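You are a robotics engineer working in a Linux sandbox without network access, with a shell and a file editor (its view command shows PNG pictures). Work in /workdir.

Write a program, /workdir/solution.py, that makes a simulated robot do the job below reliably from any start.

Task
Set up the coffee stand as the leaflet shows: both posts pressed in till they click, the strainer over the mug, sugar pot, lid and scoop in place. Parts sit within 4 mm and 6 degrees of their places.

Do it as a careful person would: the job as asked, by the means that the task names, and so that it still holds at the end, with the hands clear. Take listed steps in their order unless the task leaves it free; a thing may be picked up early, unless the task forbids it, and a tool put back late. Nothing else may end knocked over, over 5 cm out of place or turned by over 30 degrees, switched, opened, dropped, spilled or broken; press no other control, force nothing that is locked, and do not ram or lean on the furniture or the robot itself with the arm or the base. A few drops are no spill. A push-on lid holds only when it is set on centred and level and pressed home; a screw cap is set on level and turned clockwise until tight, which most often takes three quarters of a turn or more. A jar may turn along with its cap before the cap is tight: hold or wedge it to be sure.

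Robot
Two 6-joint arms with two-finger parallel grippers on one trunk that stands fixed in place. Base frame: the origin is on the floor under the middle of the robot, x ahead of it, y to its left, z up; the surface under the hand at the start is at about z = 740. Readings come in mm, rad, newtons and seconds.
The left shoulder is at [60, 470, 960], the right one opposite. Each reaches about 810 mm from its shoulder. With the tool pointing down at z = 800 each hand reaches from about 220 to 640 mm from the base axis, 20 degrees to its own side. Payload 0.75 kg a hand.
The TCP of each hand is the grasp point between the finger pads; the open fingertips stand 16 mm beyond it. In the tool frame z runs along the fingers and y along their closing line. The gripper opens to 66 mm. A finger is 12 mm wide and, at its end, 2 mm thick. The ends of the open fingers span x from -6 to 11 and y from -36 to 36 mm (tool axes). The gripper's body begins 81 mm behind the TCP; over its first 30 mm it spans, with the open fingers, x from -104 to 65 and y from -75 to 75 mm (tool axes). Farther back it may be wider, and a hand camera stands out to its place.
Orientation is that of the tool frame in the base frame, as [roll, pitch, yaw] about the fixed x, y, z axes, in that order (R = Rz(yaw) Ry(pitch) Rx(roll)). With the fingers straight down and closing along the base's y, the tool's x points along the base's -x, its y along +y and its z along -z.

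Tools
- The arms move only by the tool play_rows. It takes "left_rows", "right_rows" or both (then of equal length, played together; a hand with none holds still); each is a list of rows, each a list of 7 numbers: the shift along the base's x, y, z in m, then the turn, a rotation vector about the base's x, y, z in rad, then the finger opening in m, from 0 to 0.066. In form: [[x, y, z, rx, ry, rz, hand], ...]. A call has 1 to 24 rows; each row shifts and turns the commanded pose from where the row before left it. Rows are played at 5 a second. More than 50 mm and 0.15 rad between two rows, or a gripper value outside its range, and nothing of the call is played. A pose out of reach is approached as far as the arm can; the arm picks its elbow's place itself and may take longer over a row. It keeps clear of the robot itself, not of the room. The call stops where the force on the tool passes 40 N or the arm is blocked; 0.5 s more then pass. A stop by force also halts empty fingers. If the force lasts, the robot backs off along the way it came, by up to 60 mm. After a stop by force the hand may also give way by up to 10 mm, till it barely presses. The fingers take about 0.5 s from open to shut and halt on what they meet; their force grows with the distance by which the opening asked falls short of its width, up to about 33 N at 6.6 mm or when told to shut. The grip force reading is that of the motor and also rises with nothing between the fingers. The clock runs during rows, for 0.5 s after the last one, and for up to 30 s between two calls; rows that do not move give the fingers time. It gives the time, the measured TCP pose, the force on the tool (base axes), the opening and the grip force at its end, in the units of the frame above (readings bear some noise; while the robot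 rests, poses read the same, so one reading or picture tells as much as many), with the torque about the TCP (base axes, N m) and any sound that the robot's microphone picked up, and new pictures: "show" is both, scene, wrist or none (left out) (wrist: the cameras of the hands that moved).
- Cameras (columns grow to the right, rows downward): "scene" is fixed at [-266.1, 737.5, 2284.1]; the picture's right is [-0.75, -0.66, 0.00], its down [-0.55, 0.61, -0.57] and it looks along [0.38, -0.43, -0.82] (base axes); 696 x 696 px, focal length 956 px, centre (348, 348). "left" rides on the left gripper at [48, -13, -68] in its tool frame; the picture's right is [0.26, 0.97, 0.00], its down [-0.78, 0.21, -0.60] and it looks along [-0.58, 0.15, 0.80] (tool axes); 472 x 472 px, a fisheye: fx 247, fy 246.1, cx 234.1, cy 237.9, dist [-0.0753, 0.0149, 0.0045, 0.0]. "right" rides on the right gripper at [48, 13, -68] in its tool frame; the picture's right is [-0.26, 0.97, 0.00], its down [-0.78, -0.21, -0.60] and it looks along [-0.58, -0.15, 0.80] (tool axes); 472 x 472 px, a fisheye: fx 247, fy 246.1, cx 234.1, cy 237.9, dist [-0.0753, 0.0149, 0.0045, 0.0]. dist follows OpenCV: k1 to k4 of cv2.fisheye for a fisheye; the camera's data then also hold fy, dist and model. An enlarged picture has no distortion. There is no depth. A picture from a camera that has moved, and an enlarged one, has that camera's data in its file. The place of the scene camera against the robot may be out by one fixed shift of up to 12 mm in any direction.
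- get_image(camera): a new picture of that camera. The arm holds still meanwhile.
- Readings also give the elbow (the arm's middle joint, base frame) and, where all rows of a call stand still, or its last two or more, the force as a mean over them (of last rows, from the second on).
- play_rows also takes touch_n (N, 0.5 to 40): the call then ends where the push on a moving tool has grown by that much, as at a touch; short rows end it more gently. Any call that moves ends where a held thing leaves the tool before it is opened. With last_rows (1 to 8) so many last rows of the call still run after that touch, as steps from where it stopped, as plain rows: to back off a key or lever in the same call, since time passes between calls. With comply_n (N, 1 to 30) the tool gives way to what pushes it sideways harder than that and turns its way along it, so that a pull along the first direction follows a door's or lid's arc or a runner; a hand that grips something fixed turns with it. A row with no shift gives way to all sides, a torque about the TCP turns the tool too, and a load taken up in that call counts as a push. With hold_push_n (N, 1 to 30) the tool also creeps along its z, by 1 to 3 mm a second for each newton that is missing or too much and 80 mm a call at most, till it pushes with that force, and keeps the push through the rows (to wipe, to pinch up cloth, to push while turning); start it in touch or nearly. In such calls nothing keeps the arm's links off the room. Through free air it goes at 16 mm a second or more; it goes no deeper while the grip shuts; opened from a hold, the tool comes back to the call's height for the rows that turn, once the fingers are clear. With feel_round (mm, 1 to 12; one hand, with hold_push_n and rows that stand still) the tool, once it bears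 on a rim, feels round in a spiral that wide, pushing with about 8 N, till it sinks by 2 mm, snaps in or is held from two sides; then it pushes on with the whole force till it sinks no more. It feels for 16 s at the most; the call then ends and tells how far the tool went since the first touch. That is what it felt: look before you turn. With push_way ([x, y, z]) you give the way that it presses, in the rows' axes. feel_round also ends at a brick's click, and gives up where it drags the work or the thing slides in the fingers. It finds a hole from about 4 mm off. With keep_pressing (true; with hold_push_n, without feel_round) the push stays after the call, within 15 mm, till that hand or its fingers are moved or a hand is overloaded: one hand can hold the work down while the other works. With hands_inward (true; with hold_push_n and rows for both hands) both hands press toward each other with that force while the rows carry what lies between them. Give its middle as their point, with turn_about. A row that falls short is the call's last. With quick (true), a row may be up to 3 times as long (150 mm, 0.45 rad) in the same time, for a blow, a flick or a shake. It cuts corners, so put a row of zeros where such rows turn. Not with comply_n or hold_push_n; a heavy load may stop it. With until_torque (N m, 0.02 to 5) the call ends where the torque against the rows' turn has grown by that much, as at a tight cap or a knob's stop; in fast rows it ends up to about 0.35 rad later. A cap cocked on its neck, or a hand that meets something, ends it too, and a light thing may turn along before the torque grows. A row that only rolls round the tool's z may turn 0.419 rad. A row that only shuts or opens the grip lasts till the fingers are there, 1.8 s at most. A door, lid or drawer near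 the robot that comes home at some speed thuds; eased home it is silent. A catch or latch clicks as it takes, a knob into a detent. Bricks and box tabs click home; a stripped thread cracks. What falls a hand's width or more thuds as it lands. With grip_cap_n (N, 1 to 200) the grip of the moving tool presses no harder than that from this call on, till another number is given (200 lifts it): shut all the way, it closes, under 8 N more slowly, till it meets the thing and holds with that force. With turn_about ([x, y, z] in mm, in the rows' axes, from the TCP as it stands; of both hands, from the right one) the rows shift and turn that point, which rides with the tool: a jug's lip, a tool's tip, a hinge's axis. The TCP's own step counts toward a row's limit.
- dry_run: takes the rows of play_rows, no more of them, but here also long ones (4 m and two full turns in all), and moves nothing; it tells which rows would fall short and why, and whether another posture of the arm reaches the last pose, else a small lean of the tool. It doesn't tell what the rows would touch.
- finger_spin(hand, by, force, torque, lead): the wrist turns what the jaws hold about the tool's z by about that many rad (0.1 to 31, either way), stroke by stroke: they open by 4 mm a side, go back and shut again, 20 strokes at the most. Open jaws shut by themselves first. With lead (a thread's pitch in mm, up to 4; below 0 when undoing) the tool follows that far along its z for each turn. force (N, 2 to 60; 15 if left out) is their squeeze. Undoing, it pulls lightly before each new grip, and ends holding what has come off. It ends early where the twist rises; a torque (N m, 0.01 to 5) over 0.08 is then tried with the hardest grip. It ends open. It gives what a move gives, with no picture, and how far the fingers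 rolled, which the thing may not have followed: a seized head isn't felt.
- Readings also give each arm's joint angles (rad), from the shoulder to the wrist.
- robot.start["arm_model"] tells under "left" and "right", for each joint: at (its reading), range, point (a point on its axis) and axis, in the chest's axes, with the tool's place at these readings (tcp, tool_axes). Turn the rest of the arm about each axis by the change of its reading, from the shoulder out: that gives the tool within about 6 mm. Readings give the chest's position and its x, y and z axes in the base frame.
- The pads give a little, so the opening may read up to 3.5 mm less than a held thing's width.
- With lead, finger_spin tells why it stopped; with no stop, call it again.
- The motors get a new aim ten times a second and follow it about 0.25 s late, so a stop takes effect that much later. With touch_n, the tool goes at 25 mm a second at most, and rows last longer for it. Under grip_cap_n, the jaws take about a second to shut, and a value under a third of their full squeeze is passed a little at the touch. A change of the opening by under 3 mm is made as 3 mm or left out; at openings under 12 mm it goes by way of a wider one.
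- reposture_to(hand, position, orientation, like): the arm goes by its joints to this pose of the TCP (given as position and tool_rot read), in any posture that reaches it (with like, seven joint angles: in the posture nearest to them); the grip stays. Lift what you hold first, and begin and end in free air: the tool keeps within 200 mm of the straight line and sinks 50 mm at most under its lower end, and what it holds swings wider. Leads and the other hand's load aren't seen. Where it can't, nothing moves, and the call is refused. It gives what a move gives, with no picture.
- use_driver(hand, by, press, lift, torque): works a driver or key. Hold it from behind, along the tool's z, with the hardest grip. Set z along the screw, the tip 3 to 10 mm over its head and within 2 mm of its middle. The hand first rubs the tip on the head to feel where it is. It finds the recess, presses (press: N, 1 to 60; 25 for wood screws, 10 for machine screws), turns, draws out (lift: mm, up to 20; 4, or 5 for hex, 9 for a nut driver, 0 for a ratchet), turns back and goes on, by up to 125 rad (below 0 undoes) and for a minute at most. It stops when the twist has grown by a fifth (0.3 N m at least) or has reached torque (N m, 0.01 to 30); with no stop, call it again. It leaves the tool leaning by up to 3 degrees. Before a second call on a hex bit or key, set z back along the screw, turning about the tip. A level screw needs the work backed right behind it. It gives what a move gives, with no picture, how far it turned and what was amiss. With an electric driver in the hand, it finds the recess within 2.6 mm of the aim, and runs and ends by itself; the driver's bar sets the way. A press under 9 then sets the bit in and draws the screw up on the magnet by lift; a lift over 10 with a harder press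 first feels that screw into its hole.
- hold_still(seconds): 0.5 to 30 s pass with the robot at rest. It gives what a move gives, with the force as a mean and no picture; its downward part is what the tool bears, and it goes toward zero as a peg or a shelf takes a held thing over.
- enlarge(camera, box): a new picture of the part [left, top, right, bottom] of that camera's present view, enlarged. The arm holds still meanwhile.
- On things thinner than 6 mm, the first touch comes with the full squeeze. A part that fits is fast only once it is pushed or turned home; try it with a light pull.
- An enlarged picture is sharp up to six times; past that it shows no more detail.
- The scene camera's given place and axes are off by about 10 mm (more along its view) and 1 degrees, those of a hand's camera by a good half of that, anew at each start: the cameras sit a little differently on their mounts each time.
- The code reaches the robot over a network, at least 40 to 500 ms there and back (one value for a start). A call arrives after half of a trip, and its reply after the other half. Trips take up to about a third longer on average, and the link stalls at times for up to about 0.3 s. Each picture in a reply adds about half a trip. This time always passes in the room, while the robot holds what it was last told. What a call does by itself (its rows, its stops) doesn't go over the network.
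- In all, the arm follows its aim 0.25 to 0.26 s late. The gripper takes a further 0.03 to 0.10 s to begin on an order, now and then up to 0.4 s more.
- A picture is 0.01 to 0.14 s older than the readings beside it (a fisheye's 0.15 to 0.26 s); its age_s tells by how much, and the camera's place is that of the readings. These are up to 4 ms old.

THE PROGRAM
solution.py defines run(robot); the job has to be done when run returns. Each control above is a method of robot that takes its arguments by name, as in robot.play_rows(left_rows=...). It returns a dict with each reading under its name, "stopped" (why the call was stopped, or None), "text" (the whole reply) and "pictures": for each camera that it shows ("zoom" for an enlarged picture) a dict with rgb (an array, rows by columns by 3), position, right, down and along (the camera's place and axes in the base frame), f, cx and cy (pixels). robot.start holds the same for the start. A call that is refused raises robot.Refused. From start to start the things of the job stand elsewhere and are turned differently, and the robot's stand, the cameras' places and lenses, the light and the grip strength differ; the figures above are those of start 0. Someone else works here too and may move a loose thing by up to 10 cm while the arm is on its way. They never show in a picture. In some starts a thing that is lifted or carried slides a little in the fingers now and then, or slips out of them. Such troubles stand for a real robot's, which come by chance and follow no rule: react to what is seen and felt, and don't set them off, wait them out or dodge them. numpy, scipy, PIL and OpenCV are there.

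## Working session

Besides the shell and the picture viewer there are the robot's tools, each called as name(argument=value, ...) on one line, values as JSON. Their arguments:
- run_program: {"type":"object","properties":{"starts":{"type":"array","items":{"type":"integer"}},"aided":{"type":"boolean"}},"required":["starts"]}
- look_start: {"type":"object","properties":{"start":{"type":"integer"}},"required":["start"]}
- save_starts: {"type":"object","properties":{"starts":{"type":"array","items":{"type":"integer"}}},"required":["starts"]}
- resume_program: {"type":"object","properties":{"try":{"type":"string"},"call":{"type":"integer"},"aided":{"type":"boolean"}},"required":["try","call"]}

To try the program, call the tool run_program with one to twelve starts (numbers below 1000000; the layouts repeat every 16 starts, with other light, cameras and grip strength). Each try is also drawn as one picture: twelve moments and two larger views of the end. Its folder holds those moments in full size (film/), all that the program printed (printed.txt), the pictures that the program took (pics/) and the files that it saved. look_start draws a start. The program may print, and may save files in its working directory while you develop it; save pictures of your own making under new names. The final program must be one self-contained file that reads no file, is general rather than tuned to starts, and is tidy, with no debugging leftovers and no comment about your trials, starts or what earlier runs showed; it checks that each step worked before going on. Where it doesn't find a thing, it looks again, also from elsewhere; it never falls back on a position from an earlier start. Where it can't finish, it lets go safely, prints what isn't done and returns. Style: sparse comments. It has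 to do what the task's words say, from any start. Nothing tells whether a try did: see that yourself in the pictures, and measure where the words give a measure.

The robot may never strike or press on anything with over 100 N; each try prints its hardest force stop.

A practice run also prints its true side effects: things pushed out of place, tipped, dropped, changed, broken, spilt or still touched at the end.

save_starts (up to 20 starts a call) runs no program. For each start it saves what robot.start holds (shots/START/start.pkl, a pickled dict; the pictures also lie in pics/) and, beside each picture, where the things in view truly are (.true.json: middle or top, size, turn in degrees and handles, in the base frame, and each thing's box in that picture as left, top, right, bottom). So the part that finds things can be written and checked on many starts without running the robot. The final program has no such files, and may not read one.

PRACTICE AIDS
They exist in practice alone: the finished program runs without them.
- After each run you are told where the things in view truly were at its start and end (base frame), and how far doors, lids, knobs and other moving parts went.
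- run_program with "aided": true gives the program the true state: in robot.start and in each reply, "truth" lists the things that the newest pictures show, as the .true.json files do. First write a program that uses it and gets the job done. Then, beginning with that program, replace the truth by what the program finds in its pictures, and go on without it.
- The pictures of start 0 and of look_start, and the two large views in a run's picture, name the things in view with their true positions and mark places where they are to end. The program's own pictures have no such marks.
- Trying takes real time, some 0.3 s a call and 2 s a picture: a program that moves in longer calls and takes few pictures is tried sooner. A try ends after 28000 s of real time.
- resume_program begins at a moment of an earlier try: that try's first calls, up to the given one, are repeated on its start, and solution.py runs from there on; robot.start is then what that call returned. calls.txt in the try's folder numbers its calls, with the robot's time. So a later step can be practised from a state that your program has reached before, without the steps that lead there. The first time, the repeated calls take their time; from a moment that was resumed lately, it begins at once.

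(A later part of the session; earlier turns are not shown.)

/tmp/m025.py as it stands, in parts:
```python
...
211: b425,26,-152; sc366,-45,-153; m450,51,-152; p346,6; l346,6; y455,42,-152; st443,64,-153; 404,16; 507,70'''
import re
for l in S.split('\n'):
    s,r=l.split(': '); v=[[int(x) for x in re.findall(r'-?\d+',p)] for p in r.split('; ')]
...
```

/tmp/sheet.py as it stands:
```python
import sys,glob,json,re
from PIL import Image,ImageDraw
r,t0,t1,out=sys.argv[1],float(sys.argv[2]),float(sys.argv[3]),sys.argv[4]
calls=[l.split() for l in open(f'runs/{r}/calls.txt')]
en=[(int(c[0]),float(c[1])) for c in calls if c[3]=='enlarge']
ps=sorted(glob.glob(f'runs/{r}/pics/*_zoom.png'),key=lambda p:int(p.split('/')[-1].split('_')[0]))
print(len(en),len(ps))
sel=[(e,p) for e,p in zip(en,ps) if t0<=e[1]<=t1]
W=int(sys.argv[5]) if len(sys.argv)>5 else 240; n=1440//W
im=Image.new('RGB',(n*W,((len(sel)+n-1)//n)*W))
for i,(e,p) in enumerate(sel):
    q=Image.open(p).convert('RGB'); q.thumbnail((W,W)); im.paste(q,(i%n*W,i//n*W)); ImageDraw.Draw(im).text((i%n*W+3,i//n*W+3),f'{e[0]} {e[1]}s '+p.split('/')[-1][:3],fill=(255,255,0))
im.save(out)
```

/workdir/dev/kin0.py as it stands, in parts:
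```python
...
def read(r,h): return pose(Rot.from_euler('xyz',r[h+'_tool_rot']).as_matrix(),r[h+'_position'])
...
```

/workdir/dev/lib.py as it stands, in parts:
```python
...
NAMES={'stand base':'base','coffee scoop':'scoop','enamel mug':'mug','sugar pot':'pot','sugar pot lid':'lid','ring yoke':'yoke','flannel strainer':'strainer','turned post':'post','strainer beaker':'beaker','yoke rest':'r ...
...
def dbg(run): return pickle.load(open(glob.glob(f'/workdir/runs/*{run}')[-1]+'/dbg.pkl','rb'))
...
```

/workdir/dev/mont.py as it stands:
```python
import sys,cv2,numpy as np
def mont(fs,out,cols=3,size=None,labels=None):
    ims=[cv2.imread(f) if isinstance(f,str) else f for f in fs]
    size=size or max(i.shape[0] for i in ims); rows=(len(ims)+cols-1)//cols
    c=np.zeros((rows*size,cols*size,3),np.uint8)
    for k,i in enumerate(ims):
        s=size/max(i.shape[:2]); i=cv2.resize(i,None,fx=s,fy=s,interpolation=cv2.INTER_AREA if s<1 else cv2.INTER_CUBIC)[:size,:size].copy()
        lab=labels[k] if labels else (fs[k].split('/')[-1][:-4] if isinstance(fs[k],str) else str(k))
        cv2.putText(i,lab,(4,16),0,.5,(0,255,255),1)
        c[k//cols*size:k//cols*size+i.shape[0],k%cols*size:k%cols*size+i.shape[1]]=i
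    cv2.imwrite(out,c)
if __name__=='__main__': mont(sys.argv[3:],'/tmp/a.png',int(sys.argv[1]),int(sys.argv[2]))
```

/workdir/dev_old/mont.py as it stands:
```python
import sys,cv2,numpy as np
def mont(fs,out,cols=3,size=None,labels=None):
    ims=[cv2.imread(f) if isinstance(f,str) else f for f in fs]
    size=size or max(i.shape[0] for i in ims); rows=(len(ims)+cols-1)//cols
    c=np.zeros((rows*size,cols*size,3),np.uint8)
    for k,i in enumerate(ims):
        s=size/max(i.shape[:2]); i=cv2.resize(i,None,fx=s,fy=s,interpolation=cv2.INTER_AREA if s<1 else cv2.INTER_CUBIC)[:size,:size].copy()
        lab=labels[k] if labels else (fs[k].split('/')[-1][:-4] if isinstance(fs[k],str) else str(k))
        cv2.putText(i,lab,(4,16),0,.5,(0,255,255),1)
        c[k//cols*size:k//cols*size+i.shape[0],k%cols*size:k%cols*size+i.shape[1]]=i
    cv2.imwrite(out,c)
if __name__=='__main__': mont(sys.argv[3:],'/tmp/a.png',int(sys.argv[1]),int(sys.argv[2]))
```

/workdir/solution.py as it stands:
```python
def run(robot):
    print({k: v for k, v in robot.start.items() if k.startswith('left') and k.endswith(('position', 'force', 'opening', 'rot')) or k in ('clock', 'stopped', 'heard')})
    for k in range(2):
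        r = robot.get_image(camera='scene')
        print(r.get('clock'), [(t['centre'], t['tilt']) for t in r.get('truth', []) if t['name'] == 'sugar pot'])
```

```bash
cd /workdir; cp dev/final_v11.py solution.py; python3 - <<'E'
import re
s=open('/tmp/m025.py').read()
i=s.index("S='''"); j=s.index("'''\nimport re")
new="""248: b438,-39,162; sc347,-47,163; m475,-41,163; p367,3; l367,4; y471,-49,162; st477,-24,163; 416,-32; 527,-67
249: b488,-19,-13; sc579,-3,-13; m451,-20,-13; p563,-55; l563,-55; y453,-11,-13; st449,-34,-13; 510,-24; 397,2
250: b564,191,32; sc617,267,33; m539,164,32; p642,219; l642,219; y535,172,32; st549,151,34; 486,141; 584,203
252: b446,-73,151; sc354,-63,151; m482,-81,151; p385,-19; l385,-19; y477,-89,151; st489,-70,152; 426,-62; 528,-118
253: b588,186,-93; sc621,99,-92; m581,222,-93; p566,106; l567,106; y590,221,-92; st566,223,-93; 587,163; 593,279
254: b449,149,-12; sc539,167,-12; m413,146,-12; p524,115; l524,115; y416,157,-12; st409,133,-12; 472,144; 358,169
255: b409,34,-166; sc336,-22,-168; m440,53,-166; p327,31; l326,32; y443,42,-166; st437,65,-165; 500,57; 387,28
256: b320,49,-58; sc395,-4,-58; m293,73,-58; p347,-28; l346,-29; y302,80,-58; st281,68,-59; 332,30; 271,129
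257: b397,31,-5; sc484,60,-4; m362,24,-2; p475,5; l474,5; y362,33,-5; st360,10,-5; 420,29; 304,39
258: b437,61,-129; sc410,-27,-129; m450,95,-129; p373,10; l373,10; y459,89,51; st440,103,-129; 422,44; 495,134
259: b425,26,-152; sc367,-45,-154; m451,52,-153; p344,5; l344,5; y456,42,-152; st443,65,-152; 404,15; 507,70"""
exec(s[:i]+"S='''"+new+s[j:])
E
grep -H "left the tool\|SETBACK.*not where" runs/0{11,12,13,14,17,18,19,22,23,24,31}*/log.txt 2>/dev/null | cut -c1-170; python3 /tmp/sheet.py 032_start258 120 330 /tmp/a.png 160
```

```text
248 OK  mug 1.1 pot 0.5 lid 1.3 scoop 1.0 post 0.2 post 0.9 yoke 0.9 strai 3.1[2.1 -2.3]
249 OK  mug 1.1 pot 1.2 lid 1.2 scoop 0.1 post 0.4 post 0.4 yoke 0.9 strai 0.7[0.4 0.6]
250 OK  mug 0.6 pot 1.1 lid 1.1 scoop 0.4 post 1.1 post 0.5 yoke 0.8 strai 2.0[0.2 -2.0]@+2
252 OK  mug 0.6 pot 0.6 lid 0.6 scoop 0.3 post 0.2 post 0.7 yoke 1.0 strai 1.7[-1.6 0.5]
253 OK  mug 1.3 pot 1.1 lid 1.6 scoop 1.5 post 0.2 post 0.2 yoke 0.2 strai 0.8[-0.8 0.1]
254 OK  mug 0.6 pot 0.5 lid 0.5 scoop 0.8 post 0.5 post 0.7 yoke 1.4 strai 0.8[-0.8 0.0]
255 OK  mug 1.0 pot 1.1 lid 1.0 scoop 0.9@-2 post 0.9 post 0.5 yoke 0.5 strai 0.7[-0.1 0.7]
256 OK  mug 0.4 pot 0.4 lid 1.3 scoop 0.6 post 0.5 post 1.2 yoke 1.4 strai 1.7[-1.4 1.0]
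257 OK  mug 0.2@+3 pot 1.1 lid 1.6 scoop 1.0 post 0.1 post 0.4 yoke 1.1 strai 0.1[-0.0 -0.1]
258 OK  mug 1.4 pot 0.4 lid 0.4 scoop 1.6 post 1.0 post 0.9 yoke 0.8 strai 0.5[0.5 -0.1]
259 OK  mug 0.8 pot 2.0 lid 2.0 scoop 0.7@-2 post 0.7 post 0.4 yoke 0.4 strai 2.1[0.8 -2.0]
runs/011_start9/log.txt: 861.0 #424 STOP play_rows stopped in row 5 (right hand): the held thing left the tool; the commanded pose is now the measured one
runs/011_start9/log.txt: 861.0 #424 the right arm stopped: stopped in row 5 (right hand): the held thing left the tool; the commanded pose is now the measured one
runs/012_start27/log.txt: 147.5 #75 STOP play_rows stopped in row 5 (right hand): the held thing left the tool; the commanded pose is now the measured one
runs/012_start27/log.txt: 147.5 #75 SETBACK the pot is not where it was
runs/012_start27/log.txt: 324.0 #167 SETBACK the lid is not where it was
runs/014_start12/log.txt: 298.9 #151 STOP play_rows stopped in row 17 (left hand): the held thing left the tool; the commanded pose is now the measured one
runs/014_start12/log.txt: 298.9 #151 SETBACK the scoop is not where it was
runs/014_start12/log.txt: 374.9 #173 SETBACK the scoop is not where it was
runs/014_start12/log.txt: 506.0 #225 SETBACK the scoop is not where it was
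runs/014_start12/log.txt: 810.9 #371 STOP play_rows stopped in row 7 (right hand): the held thing left the tool; the commanded pose is now the measured one
runs/014_start12/log.txt: 810.9 #371 SETBACK the yoke is not where it was
runs/018_start54/log.txt: 378.7 #179 SETBACK the scoop is not where it was
runs/018_start55/log.txt:1245.3 #694 SETBACK the yoke is not where it was
runs/018_start55/log.txt:1392.4 #769 SETBACK the yoke is not where it was
runs/018_start55/log.txt:1418.6 #781 SETBACK the yoke is not where it was
runs/018_start55/log.txt:1445.4 #791 SETBACK the yoke is not where it was
runs/018_start55/log.txt:1473.9 #801 SETBACK the yoke is not where it was
runs/018_start55/log.txt:1502.4 #811 SETBACK the yoke is not where it was
runs/018_start55/log.txt:1530.7 #821 SETBACK the yoke is not where it was
runs/018_start55/log.txt:1558.9 #831 SETBACK the yoke is not where it was
runs/018_start55/log.txt:1586.2 #841 SETBACK the yoke is not where it was
runs/018_start55/log.txt:1612.0 #851 SETBACK the yoke is not where it was
runs/018_start55/log.txt:1637.4 #861 SETBACK the yoke is not where it was
runs/018_start55/log.txt:1663.2 #871 SETBACK the yoke is not where it was
runs/018_start55/log.txt:1693.8 #881 SETBACK the yoke is not where it was
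runs/018_start55/log.txt:1723.9 #891 SETBACK the yoke is not where it was
runs/018_start55/log.txt:1755.2 #901 SETBACK the yoke is not where it was
runs/018_start55/log.txt:1785.0 #911 SETBACK the yoke is not where it was
runs/018_start55/log.txt:1836.1 #931 SETBACK the yoke is not where it was
runs/018_start55/log.txt:1868.2 #943 SETBACK the yoke is not where it was
runs/018_start55/log.txt:1899.0 #955 SETBACK the yoke is not where it was
runs/018_start55/log.txt:1936.8 #972 SETBACK the yoke is not where it was
runs/018_start55/log.txt:1968.0 #984 SETBACK the yoke is not where it was
runs/018_start55/log.txt:2000.5 #996 SETBACK the yoke is not where it was
runs/018_start55/log.txt:2042.7 #1014 SETBACK the yoke is not where it was
runs/018_start55/log.txt:2074.1 #1026 SETBACK the yoke is not where it was
runs/018_start55/log.txt:2107.6 #1038 SETBACK the yoke is not where it was
runs/018_start55/log.txt:2139.9 #1050 SETBACK the yoke is not where it was
runs/018_start55/log.txt:2168.7 #1062 SETBACK the yoke is not where it was
runs/018_start55/log.txt:2198.2 #1074 SETBACK the yoke is not where it was
runs/018_start55/log.txt:2225.7 #1086 SETBACK the yoke is not where it was
runs/018_start55/log.txt:2254.0 #1098 SETBACK the yoke is not where it was
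runs/019_start77/log.txt: 659.6 #314 STOP play_rows stopped in row 3 (left hand): the held thing left the tool; the commanded pose is now the measured one
runs/019_start77/log.txt: 659.6 #314 SETBACK the scoop is not where it was
runs/019_start78/log.txt: 281.1 #150 STOP play_rows stopped in row 3 (left hand): the held thing left the tool; the commanded pose is now the measured one
runs/019_start78/log.txt: 281.1 #150 SETBACK the scoop is not where it was
runs/022_start86/log.txt: 148.9 #74 STOP play_rows stopped in row 5 (left hand): the held thing left the tool; the commanded pose is now the measured one
runs/022_start86/log.txt: 148.9 #74 SETBACK the pot is not where it was
runs/023_start100/log.txt: 888.2 #501 SETBACK the post_b is not where it was
runs/023_start124/log.txt:  71.6 #32 SETBACK the mug is not where it was
runs/024_start100/log.txt:  93.5 #42 STOP play_rows stopped in row 11 (right hand): the held thing left the tool; the commanded pose is now the measured one
runs/024_start100/log.txt:  93.5 #42 SETBACK the mug is not where it was
runs/024_start100/log.txt: 623.7 #320 STOP play_rows stopped in row 6 (left hand): the held thing left the tool; the commanded pose is now the measured one
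runs/024_start100/log.txt: 623.7 #320 SETBACK the yoke is not where it was
runs/024_start111/log.txt: 367.8 #186 SETBACK the scoop is not where it was
runs/024_start149/log.txt: 247.1 #140 STOP play_rows stopped in row 7 (left hand): the held thing left the tool; the commanded pose is now the measured one
runs/024_start149/log.txt: 247.1 #140 SETBACK the scoop is not where it was
runs/024_start99/log.txt: 291.3 #153 SETBACK the scoop is not where it was
runs/031_start222/log.txt: 226.9 #122 SETBACK the lid is not where it was
runs/031_start230/log.txt: 301.7 #169 SETBACK the scoop is not where it was
166 166
```

View /tmp/a.png

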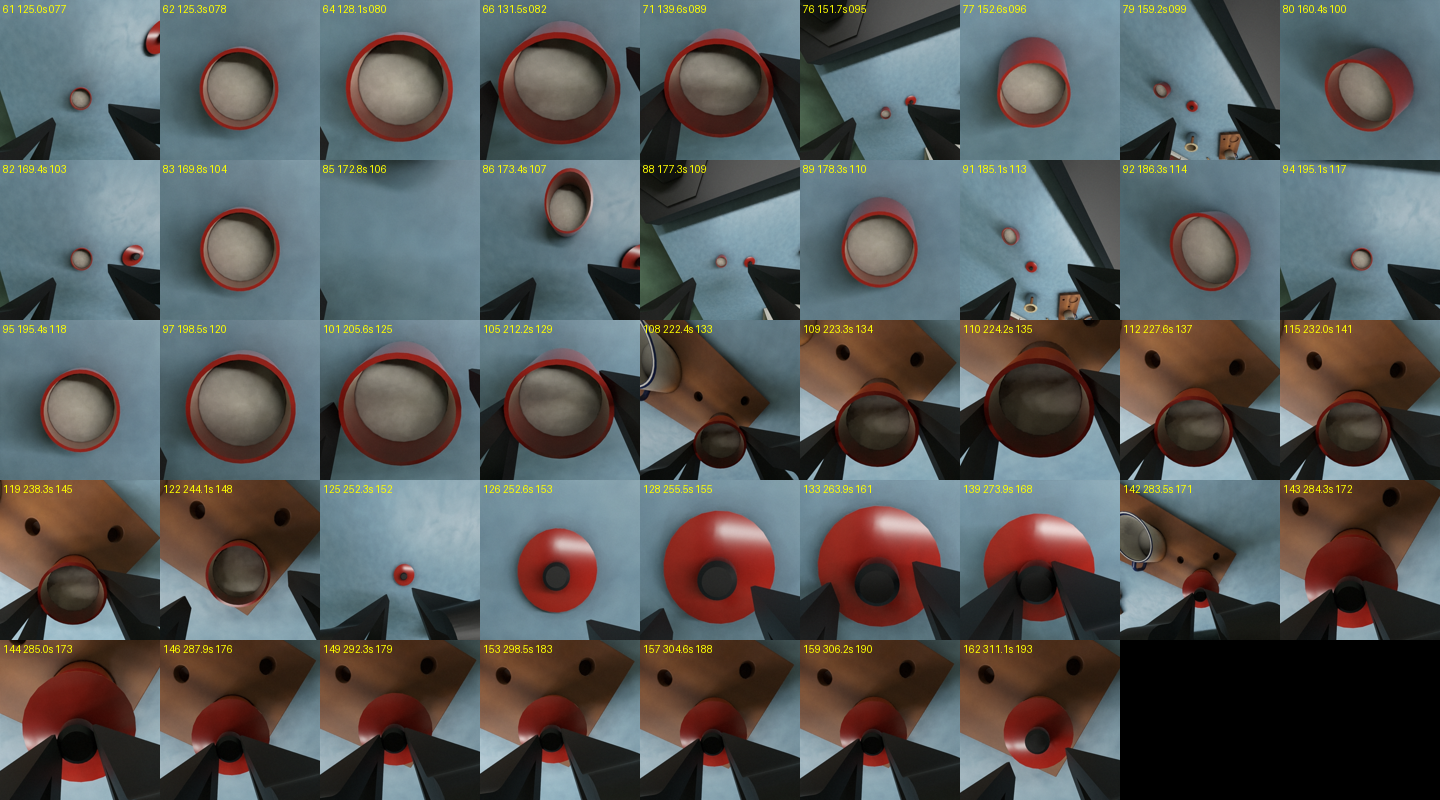

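```bash
cd /workdir; cat > dev/landings.py <<'E'
exec(open('/workdir/dev/lib.py').read())
for run,call,name in (('011_start9',424,'pot'),('012_start27',75,'pot'),('014_start12',151,'scoop'),('014_start12',371,'yoke'),('019_start77',314,'scoop'),('019_start78',150,'scoop'),('022_start86',74,'pot'),('024_start100',42,'mug'),('024_start100',320,'yoke'),('024_start149',140,'scoop')):
    R=dbg(run)['replies']; n,k,r,p=R[call-1]; side='left' if 'left_rows' in k else 'right'; row=int(r['stopped'].split('row ')[1].split()[0]); rows=np.array(k[side+'_rows'])
    T=Rotation.from_euler('xyz',r[side+'_tool_rot']).as_matrix()
    land=[(round(x[2].get('clock',0)),t['centre'],t['tilt']) for x in R[call-1:call+14] for t in x[2].get('truth') or [] if NAMES.get(t['name'])==name][:1]
    print(run,name,'hand',np.round(r[side+'_position']),'v',(rows[max(0,row-3):row,:3].mean(0)*5000).round(),'toolx',T[:,0].round(1),'open',r[side+'_opening'],'land',land)
E
python3 dev/landings.py
```

```text
011_start9 pot hand [467. -44. 895.] v [ -4. -14. -64.] toolx [-0.8 -0.4 -0.4] open 33.7 land [(861, [706.0, 53.0, 767.0], 98)]
012_start27 pot hand [ 592. -181.  929.] v [-40.  55. 120.] toolx [ 0.9 -0.2  0.3] open 0.0 land [(148, [610.0, -255.0, 763.0], 0)]
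014_start12 scoop hand [519.  93. 967.] v [-73. -62.  32.] toolx [-0.4 -0.9  0. ] open 0.0 land [(299, [515.0, -1.0, 757.0], 105)]
014_start12 yoke hand [311.  69. 781.] v [-0. -0.  5.] toolx [-0.8 -0.5 -0.2] open 0.0 land [(811, [294.0, 92.0, 746.0], 0)]
019_start77 scoop hand [424. 201. 770.] v [10. -7. 61.] toolx [-0.3  0.7  0.6] open 0.0 land [(660, [413.0, 288.0, 746.0], 90)]
019_start78 scoop hand [669. 478. 771.] v [ 6.  1. 59.] toolx [-0.3  0.7 -0.7] open 0.0 land [(281, [699.0, 391.0, 746.0], 90)]
022_start86 pot hand [389. 116. 830.] v [80. 12. 10.] toolx [ 0.5  0.6 -0.7] open 0.0 land [(149, [334.0, 107.0, 763.0], 0)]
024_start100 mug hand [513. -89. 853.] v [-106.    8.   -6.] toolx [-0.8  0.  -0.5] open 0.0 land [(94, [553.0, -93.0, 768.0], 0)]
024_start100 yoke hand [314. 173. 778.] v [-1.  1. 20.] toolx [-0.3  0.9  0.3] open 0.0 land [(624, [301.0, 237.0, 746.0], 0)]
024_start149 scoop hand [666. 364. 887.] v [-14. 128. -20.] toolx [-0.8 -0.5  0.1] open 0.0 land [(247, [666.0, 283.0, 746.0], 90)]
```

```bash
cd /workdir && cmp solution.py dev/final_v11.py && echo same && wc -l solution.py && ls -d */ && ls runs 2>/dev/null | tail -30; cat /tmp/sheet.py | head -60
```

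```text
same
2515 solution.py
dev/
dev_old/
pics/
runs/
shots/
src/
src_old/
src_v10/
src_v11/
src_v2/
src_v3/
src_v4/
src_v5/
src_v6/
src_v7/
src_v8/
src_v9/
start0/
030_start204
031_start220
031_start221
031_start222
031_start223
031_start224
031_start225
031_start226
031_start227
031_start228
031_start229
031_start230
031_start231
032_start248
032_start249
032_start250
032_start251
032_start252
032_start253
032_start254
032_start255
032_start256
032_start257
032_start258
032_start259
033_start251
034_start251
035_start251
036_start251
037_start251
import sys,glob,json,re
from PIL import Image,ImageDraw
r,t0,t1,out=sys.argv[1],float(sys.argv[2]),float(sys.argv[3]),sys.argv[4]
calls=[l.split() for l in open(f'runs/{r}/calls.txt')]
en=[(int(c[0]),float(c[1])) for c in calls if c[3]=='enlarge']
ps=sorted(glob.glob(f'runs/{r}/pics/*_zoom.png'),key=lambda p:int(p.split('/')[-1].split('_')[0]))
print(len(en),len(ps))
sel=[(e,p) for e,p in zip(en,ps) if t0<=e[1]<=t1]
W=int(sys.argv[5]) if len(sys.argv)>5 else 240; n=1440//W
im=Image.new('RGB',(n*W,((len(sel)+n-1)//n)*W))
for i,(e,p) in enumerate(sel):
    q=Image.open(p).convert('RGB'); q.thumbnail((W,W)); im.paste(q,(i%n*W,i//n*W)); ImageDraw.Draw(im).text((i%n*W+3,i//n*W+3),f'{e[0]} {e[1]}s '+p.split('/')[-1][:3],fill=(255,255,0))
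im.save(out)
```

```bash
cd /workdir && for d in $(find . -maxdepth 3 -type d -name '032_start25[189]'); do echo "== $d"; cat $d/printed.txt | head -40; done; grep -n '#' solution.py | head -80
```

```text
== ./runs/032_start258
Setback: the pot is not where it was
Setback: the pot is not where it was
Setback: the yoke is not where it was
== ./runs/032_start251
Setback: the mug lies elsewhere
Setback: the pot is not where it was
Not done: the pot (the pot is nowhere to be seen)
Not done: the lid (it was not seen in its place)
== ./runs/032_start259
Setback: the mug is not where it was
20:# ---------------------------------------------------------------- poses
101:# ---------------------------------------------------------------- shapes
258:# ---------------------------------------------------------------- the parts
372:# ---------------------------------------------------------------- pictures
596:# ---------------------------------------------------------------- the arms
860:# ---------------------------------------------------------------- what is where
1456:# ---------------------------------------------------------------- grips
1522:            if abs(apply(grip.G, CAMERAS["left"][:3, 3])[1] + 4) < 40:  # the bowl would hide the foot from the camera
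1565:# ---------------------------------------------------------------- room to move
1673:# ---------------------------------------------------------------- routes
1917:# ---------------------------------------------------------------- the job
1919:# Where the left hand stands to look over the table: x, y, z, heading, lean and roll. The right one mirrors it.
1922:# Shifts for new tries at a hole: along the line of sight, where a picture tells least, and across it.
1985:    # ------------------------------------------------------------ going and looking
2104:    # ------------------------------------------------------------ taking and leaving
2126:            if headroom(target(0), grip.opening)[0] < -1:  # a tipped hand has room to sink only when half shut
2220:            if height() > entry + 4.2:  # it has touched early, so the arm fell short for no fault of its own
2312:    # ------------------------------------------------------------ routes
2421:    # ------------------------------------------------------------ the steps
```

```bash
cd /workdir && ls runs/032_start258 runs/032_start258/film; awk '{print $1,$2,$3,$4,$5,$6,$7,$8,$9,$10,$11,$12,$13,$14}' runs/032_start259/calls.txt | head -120 | cut -c1-170
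```

```text
runs/032_start258:
calls.txt
film
film.png
pics
printed.txt
solution.py

runs/032_start258/film:
00_0s.png
01_27s.png
02_82s.png
03_108s.png
04_139s.png
05_178s.png
06_258s.png
07_328s.png
08_416s.png
09_518s.png
10_716s.png
11_835s.png
1 0.9 s play_rows          
2 2.5 s reposture_to          
3 3.4 s play_rows          
4 5.1 s reposture_to          
5 7.8 s play_rows          
6 7.9 s enlarge          
7 8.3 s enlarge          
8 11.6 s play_rows          
9 11.8 s enlarge          
10 12.1 s enlarge          
11 15.6 s play_rows          
12 15.7 s enlarge          
13 18.7 s play_rows          
14 18.9 s enlarge          
15 22.7 s play_rows          
16 25.9 s play_rows          
17 26.1 s enlarge          
18 26.4 s enlarge          
19 29.6 s play_rows          
20 29.7 s enlarge          
21 30.1 s enlarge          
22 33.6 s play_rows          
23 33.8 s enlarge          
24 36.9 s play_rows          
25 37.1 s enlarge          
26 41.0 s play_rows          
27 65.0 s play_rows          
28 67.0 s play_rows          
29 67.2 s enlarge          
30 67.5 s enlarge          
31 70.3 s play_rows          
32 70.4 s enlarge          
33 73.9 s play_rows          
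34 74.1 s enlarge          
35 76.0 s play_rows          
36 77.8 s play_rows          
37 79.7 s play_rows          
38 82.0 s play_rows          
39 82.2 s enlarge          
40 84.9 s play_rows          
41 86.5 s play_rows          
42 89.2 s play_rows          
43 94.7 s play_rows          
44 95.7 s reposture_to          
45 100.6 s play_rows          
46 100.8 s enlarge          
47 103.4 s enlarge          
48 114.3 s play_rows          
49 115.2 s reposture_to          
50 119.3 s play_rows          
51 119.4 s enlarge          
52 122.9 s enlarge          
53 140.8 s play_rows          
54 140.9 s enlarge          
55 141.3 s enlarge          
56 144.0 s play_rows          
57 144.2 s enlarge          
58 147.7 s play_rows          
59 147.8 s enlarge          
60 149.7 s play_rows          
61 151.4 s play_rows          
62 153.1 s play_rows          
63 154.9 s play_rows          
64 156.8 s play_rows          
65 159.1 s play_rows          
66 159.3 s enlarge          
67 166.2 s play_rows          
68 166.3 s enlarge          
69 167.5 s enlarge          
70 168.6 s enlarge          
71 171.8 s play_rows          
72 172.0 s enlarge          
73 174.8 s play_rows          
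74 176.5 s play_rows          
75 176.6 s enlarge          
76 179.2 s play_rows          
77 181.1 s play_rows          
78 183.0 s play_rows          
79 184.0 s play_rows          
80 184.2 s enlarge          
81 186.8 s play_rows          
82 190.0 s play_rows          
83 190.2 s enlarge          
84 195.1 s play_rows          
85 195.3 s enlarge          
86 195.6 s enlarge          
87 198.5 s play_rows          
88 198.7 s enlarge          
89 200.7 s play_rows          
90 203.5 s play_rows          
91 203.7 s enlarge          
92 206.1 s play_rows          
93 208.0 s play_rows          
94 210.3 s play_rows          
95 210.4 s enlarge          
96 216.9 s play_rows          
97 220.0 s play_rows          
98 220.2 s enlarge          
99 220.6 s enlarge          
100 221.0 s enlarge          
101 224.0 s play_rows          
102 224.1 s enlarge          
103 226.7 s play_rows          
104 228.5 s play_rows          
105 228.7 s enlarge          
106 231.5 s play_rows          
107 233.3 s play_rows          
108 234.4 s play_rows          
109 234.6 s enlarge          
110 236.8 s play_rows          
111 239.9 s play_rows          
112 240.1 s enlarge          
113 246.0 s play_rows          
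114 246.2 s enlarge          
115 246.4 s enlarge          
116 249.0 s play_rows          
117 249.1 s enlarge          
118 251.1 s play_rows          
119 252.8 s play_rows          
120 256.2 s play_rows          
```

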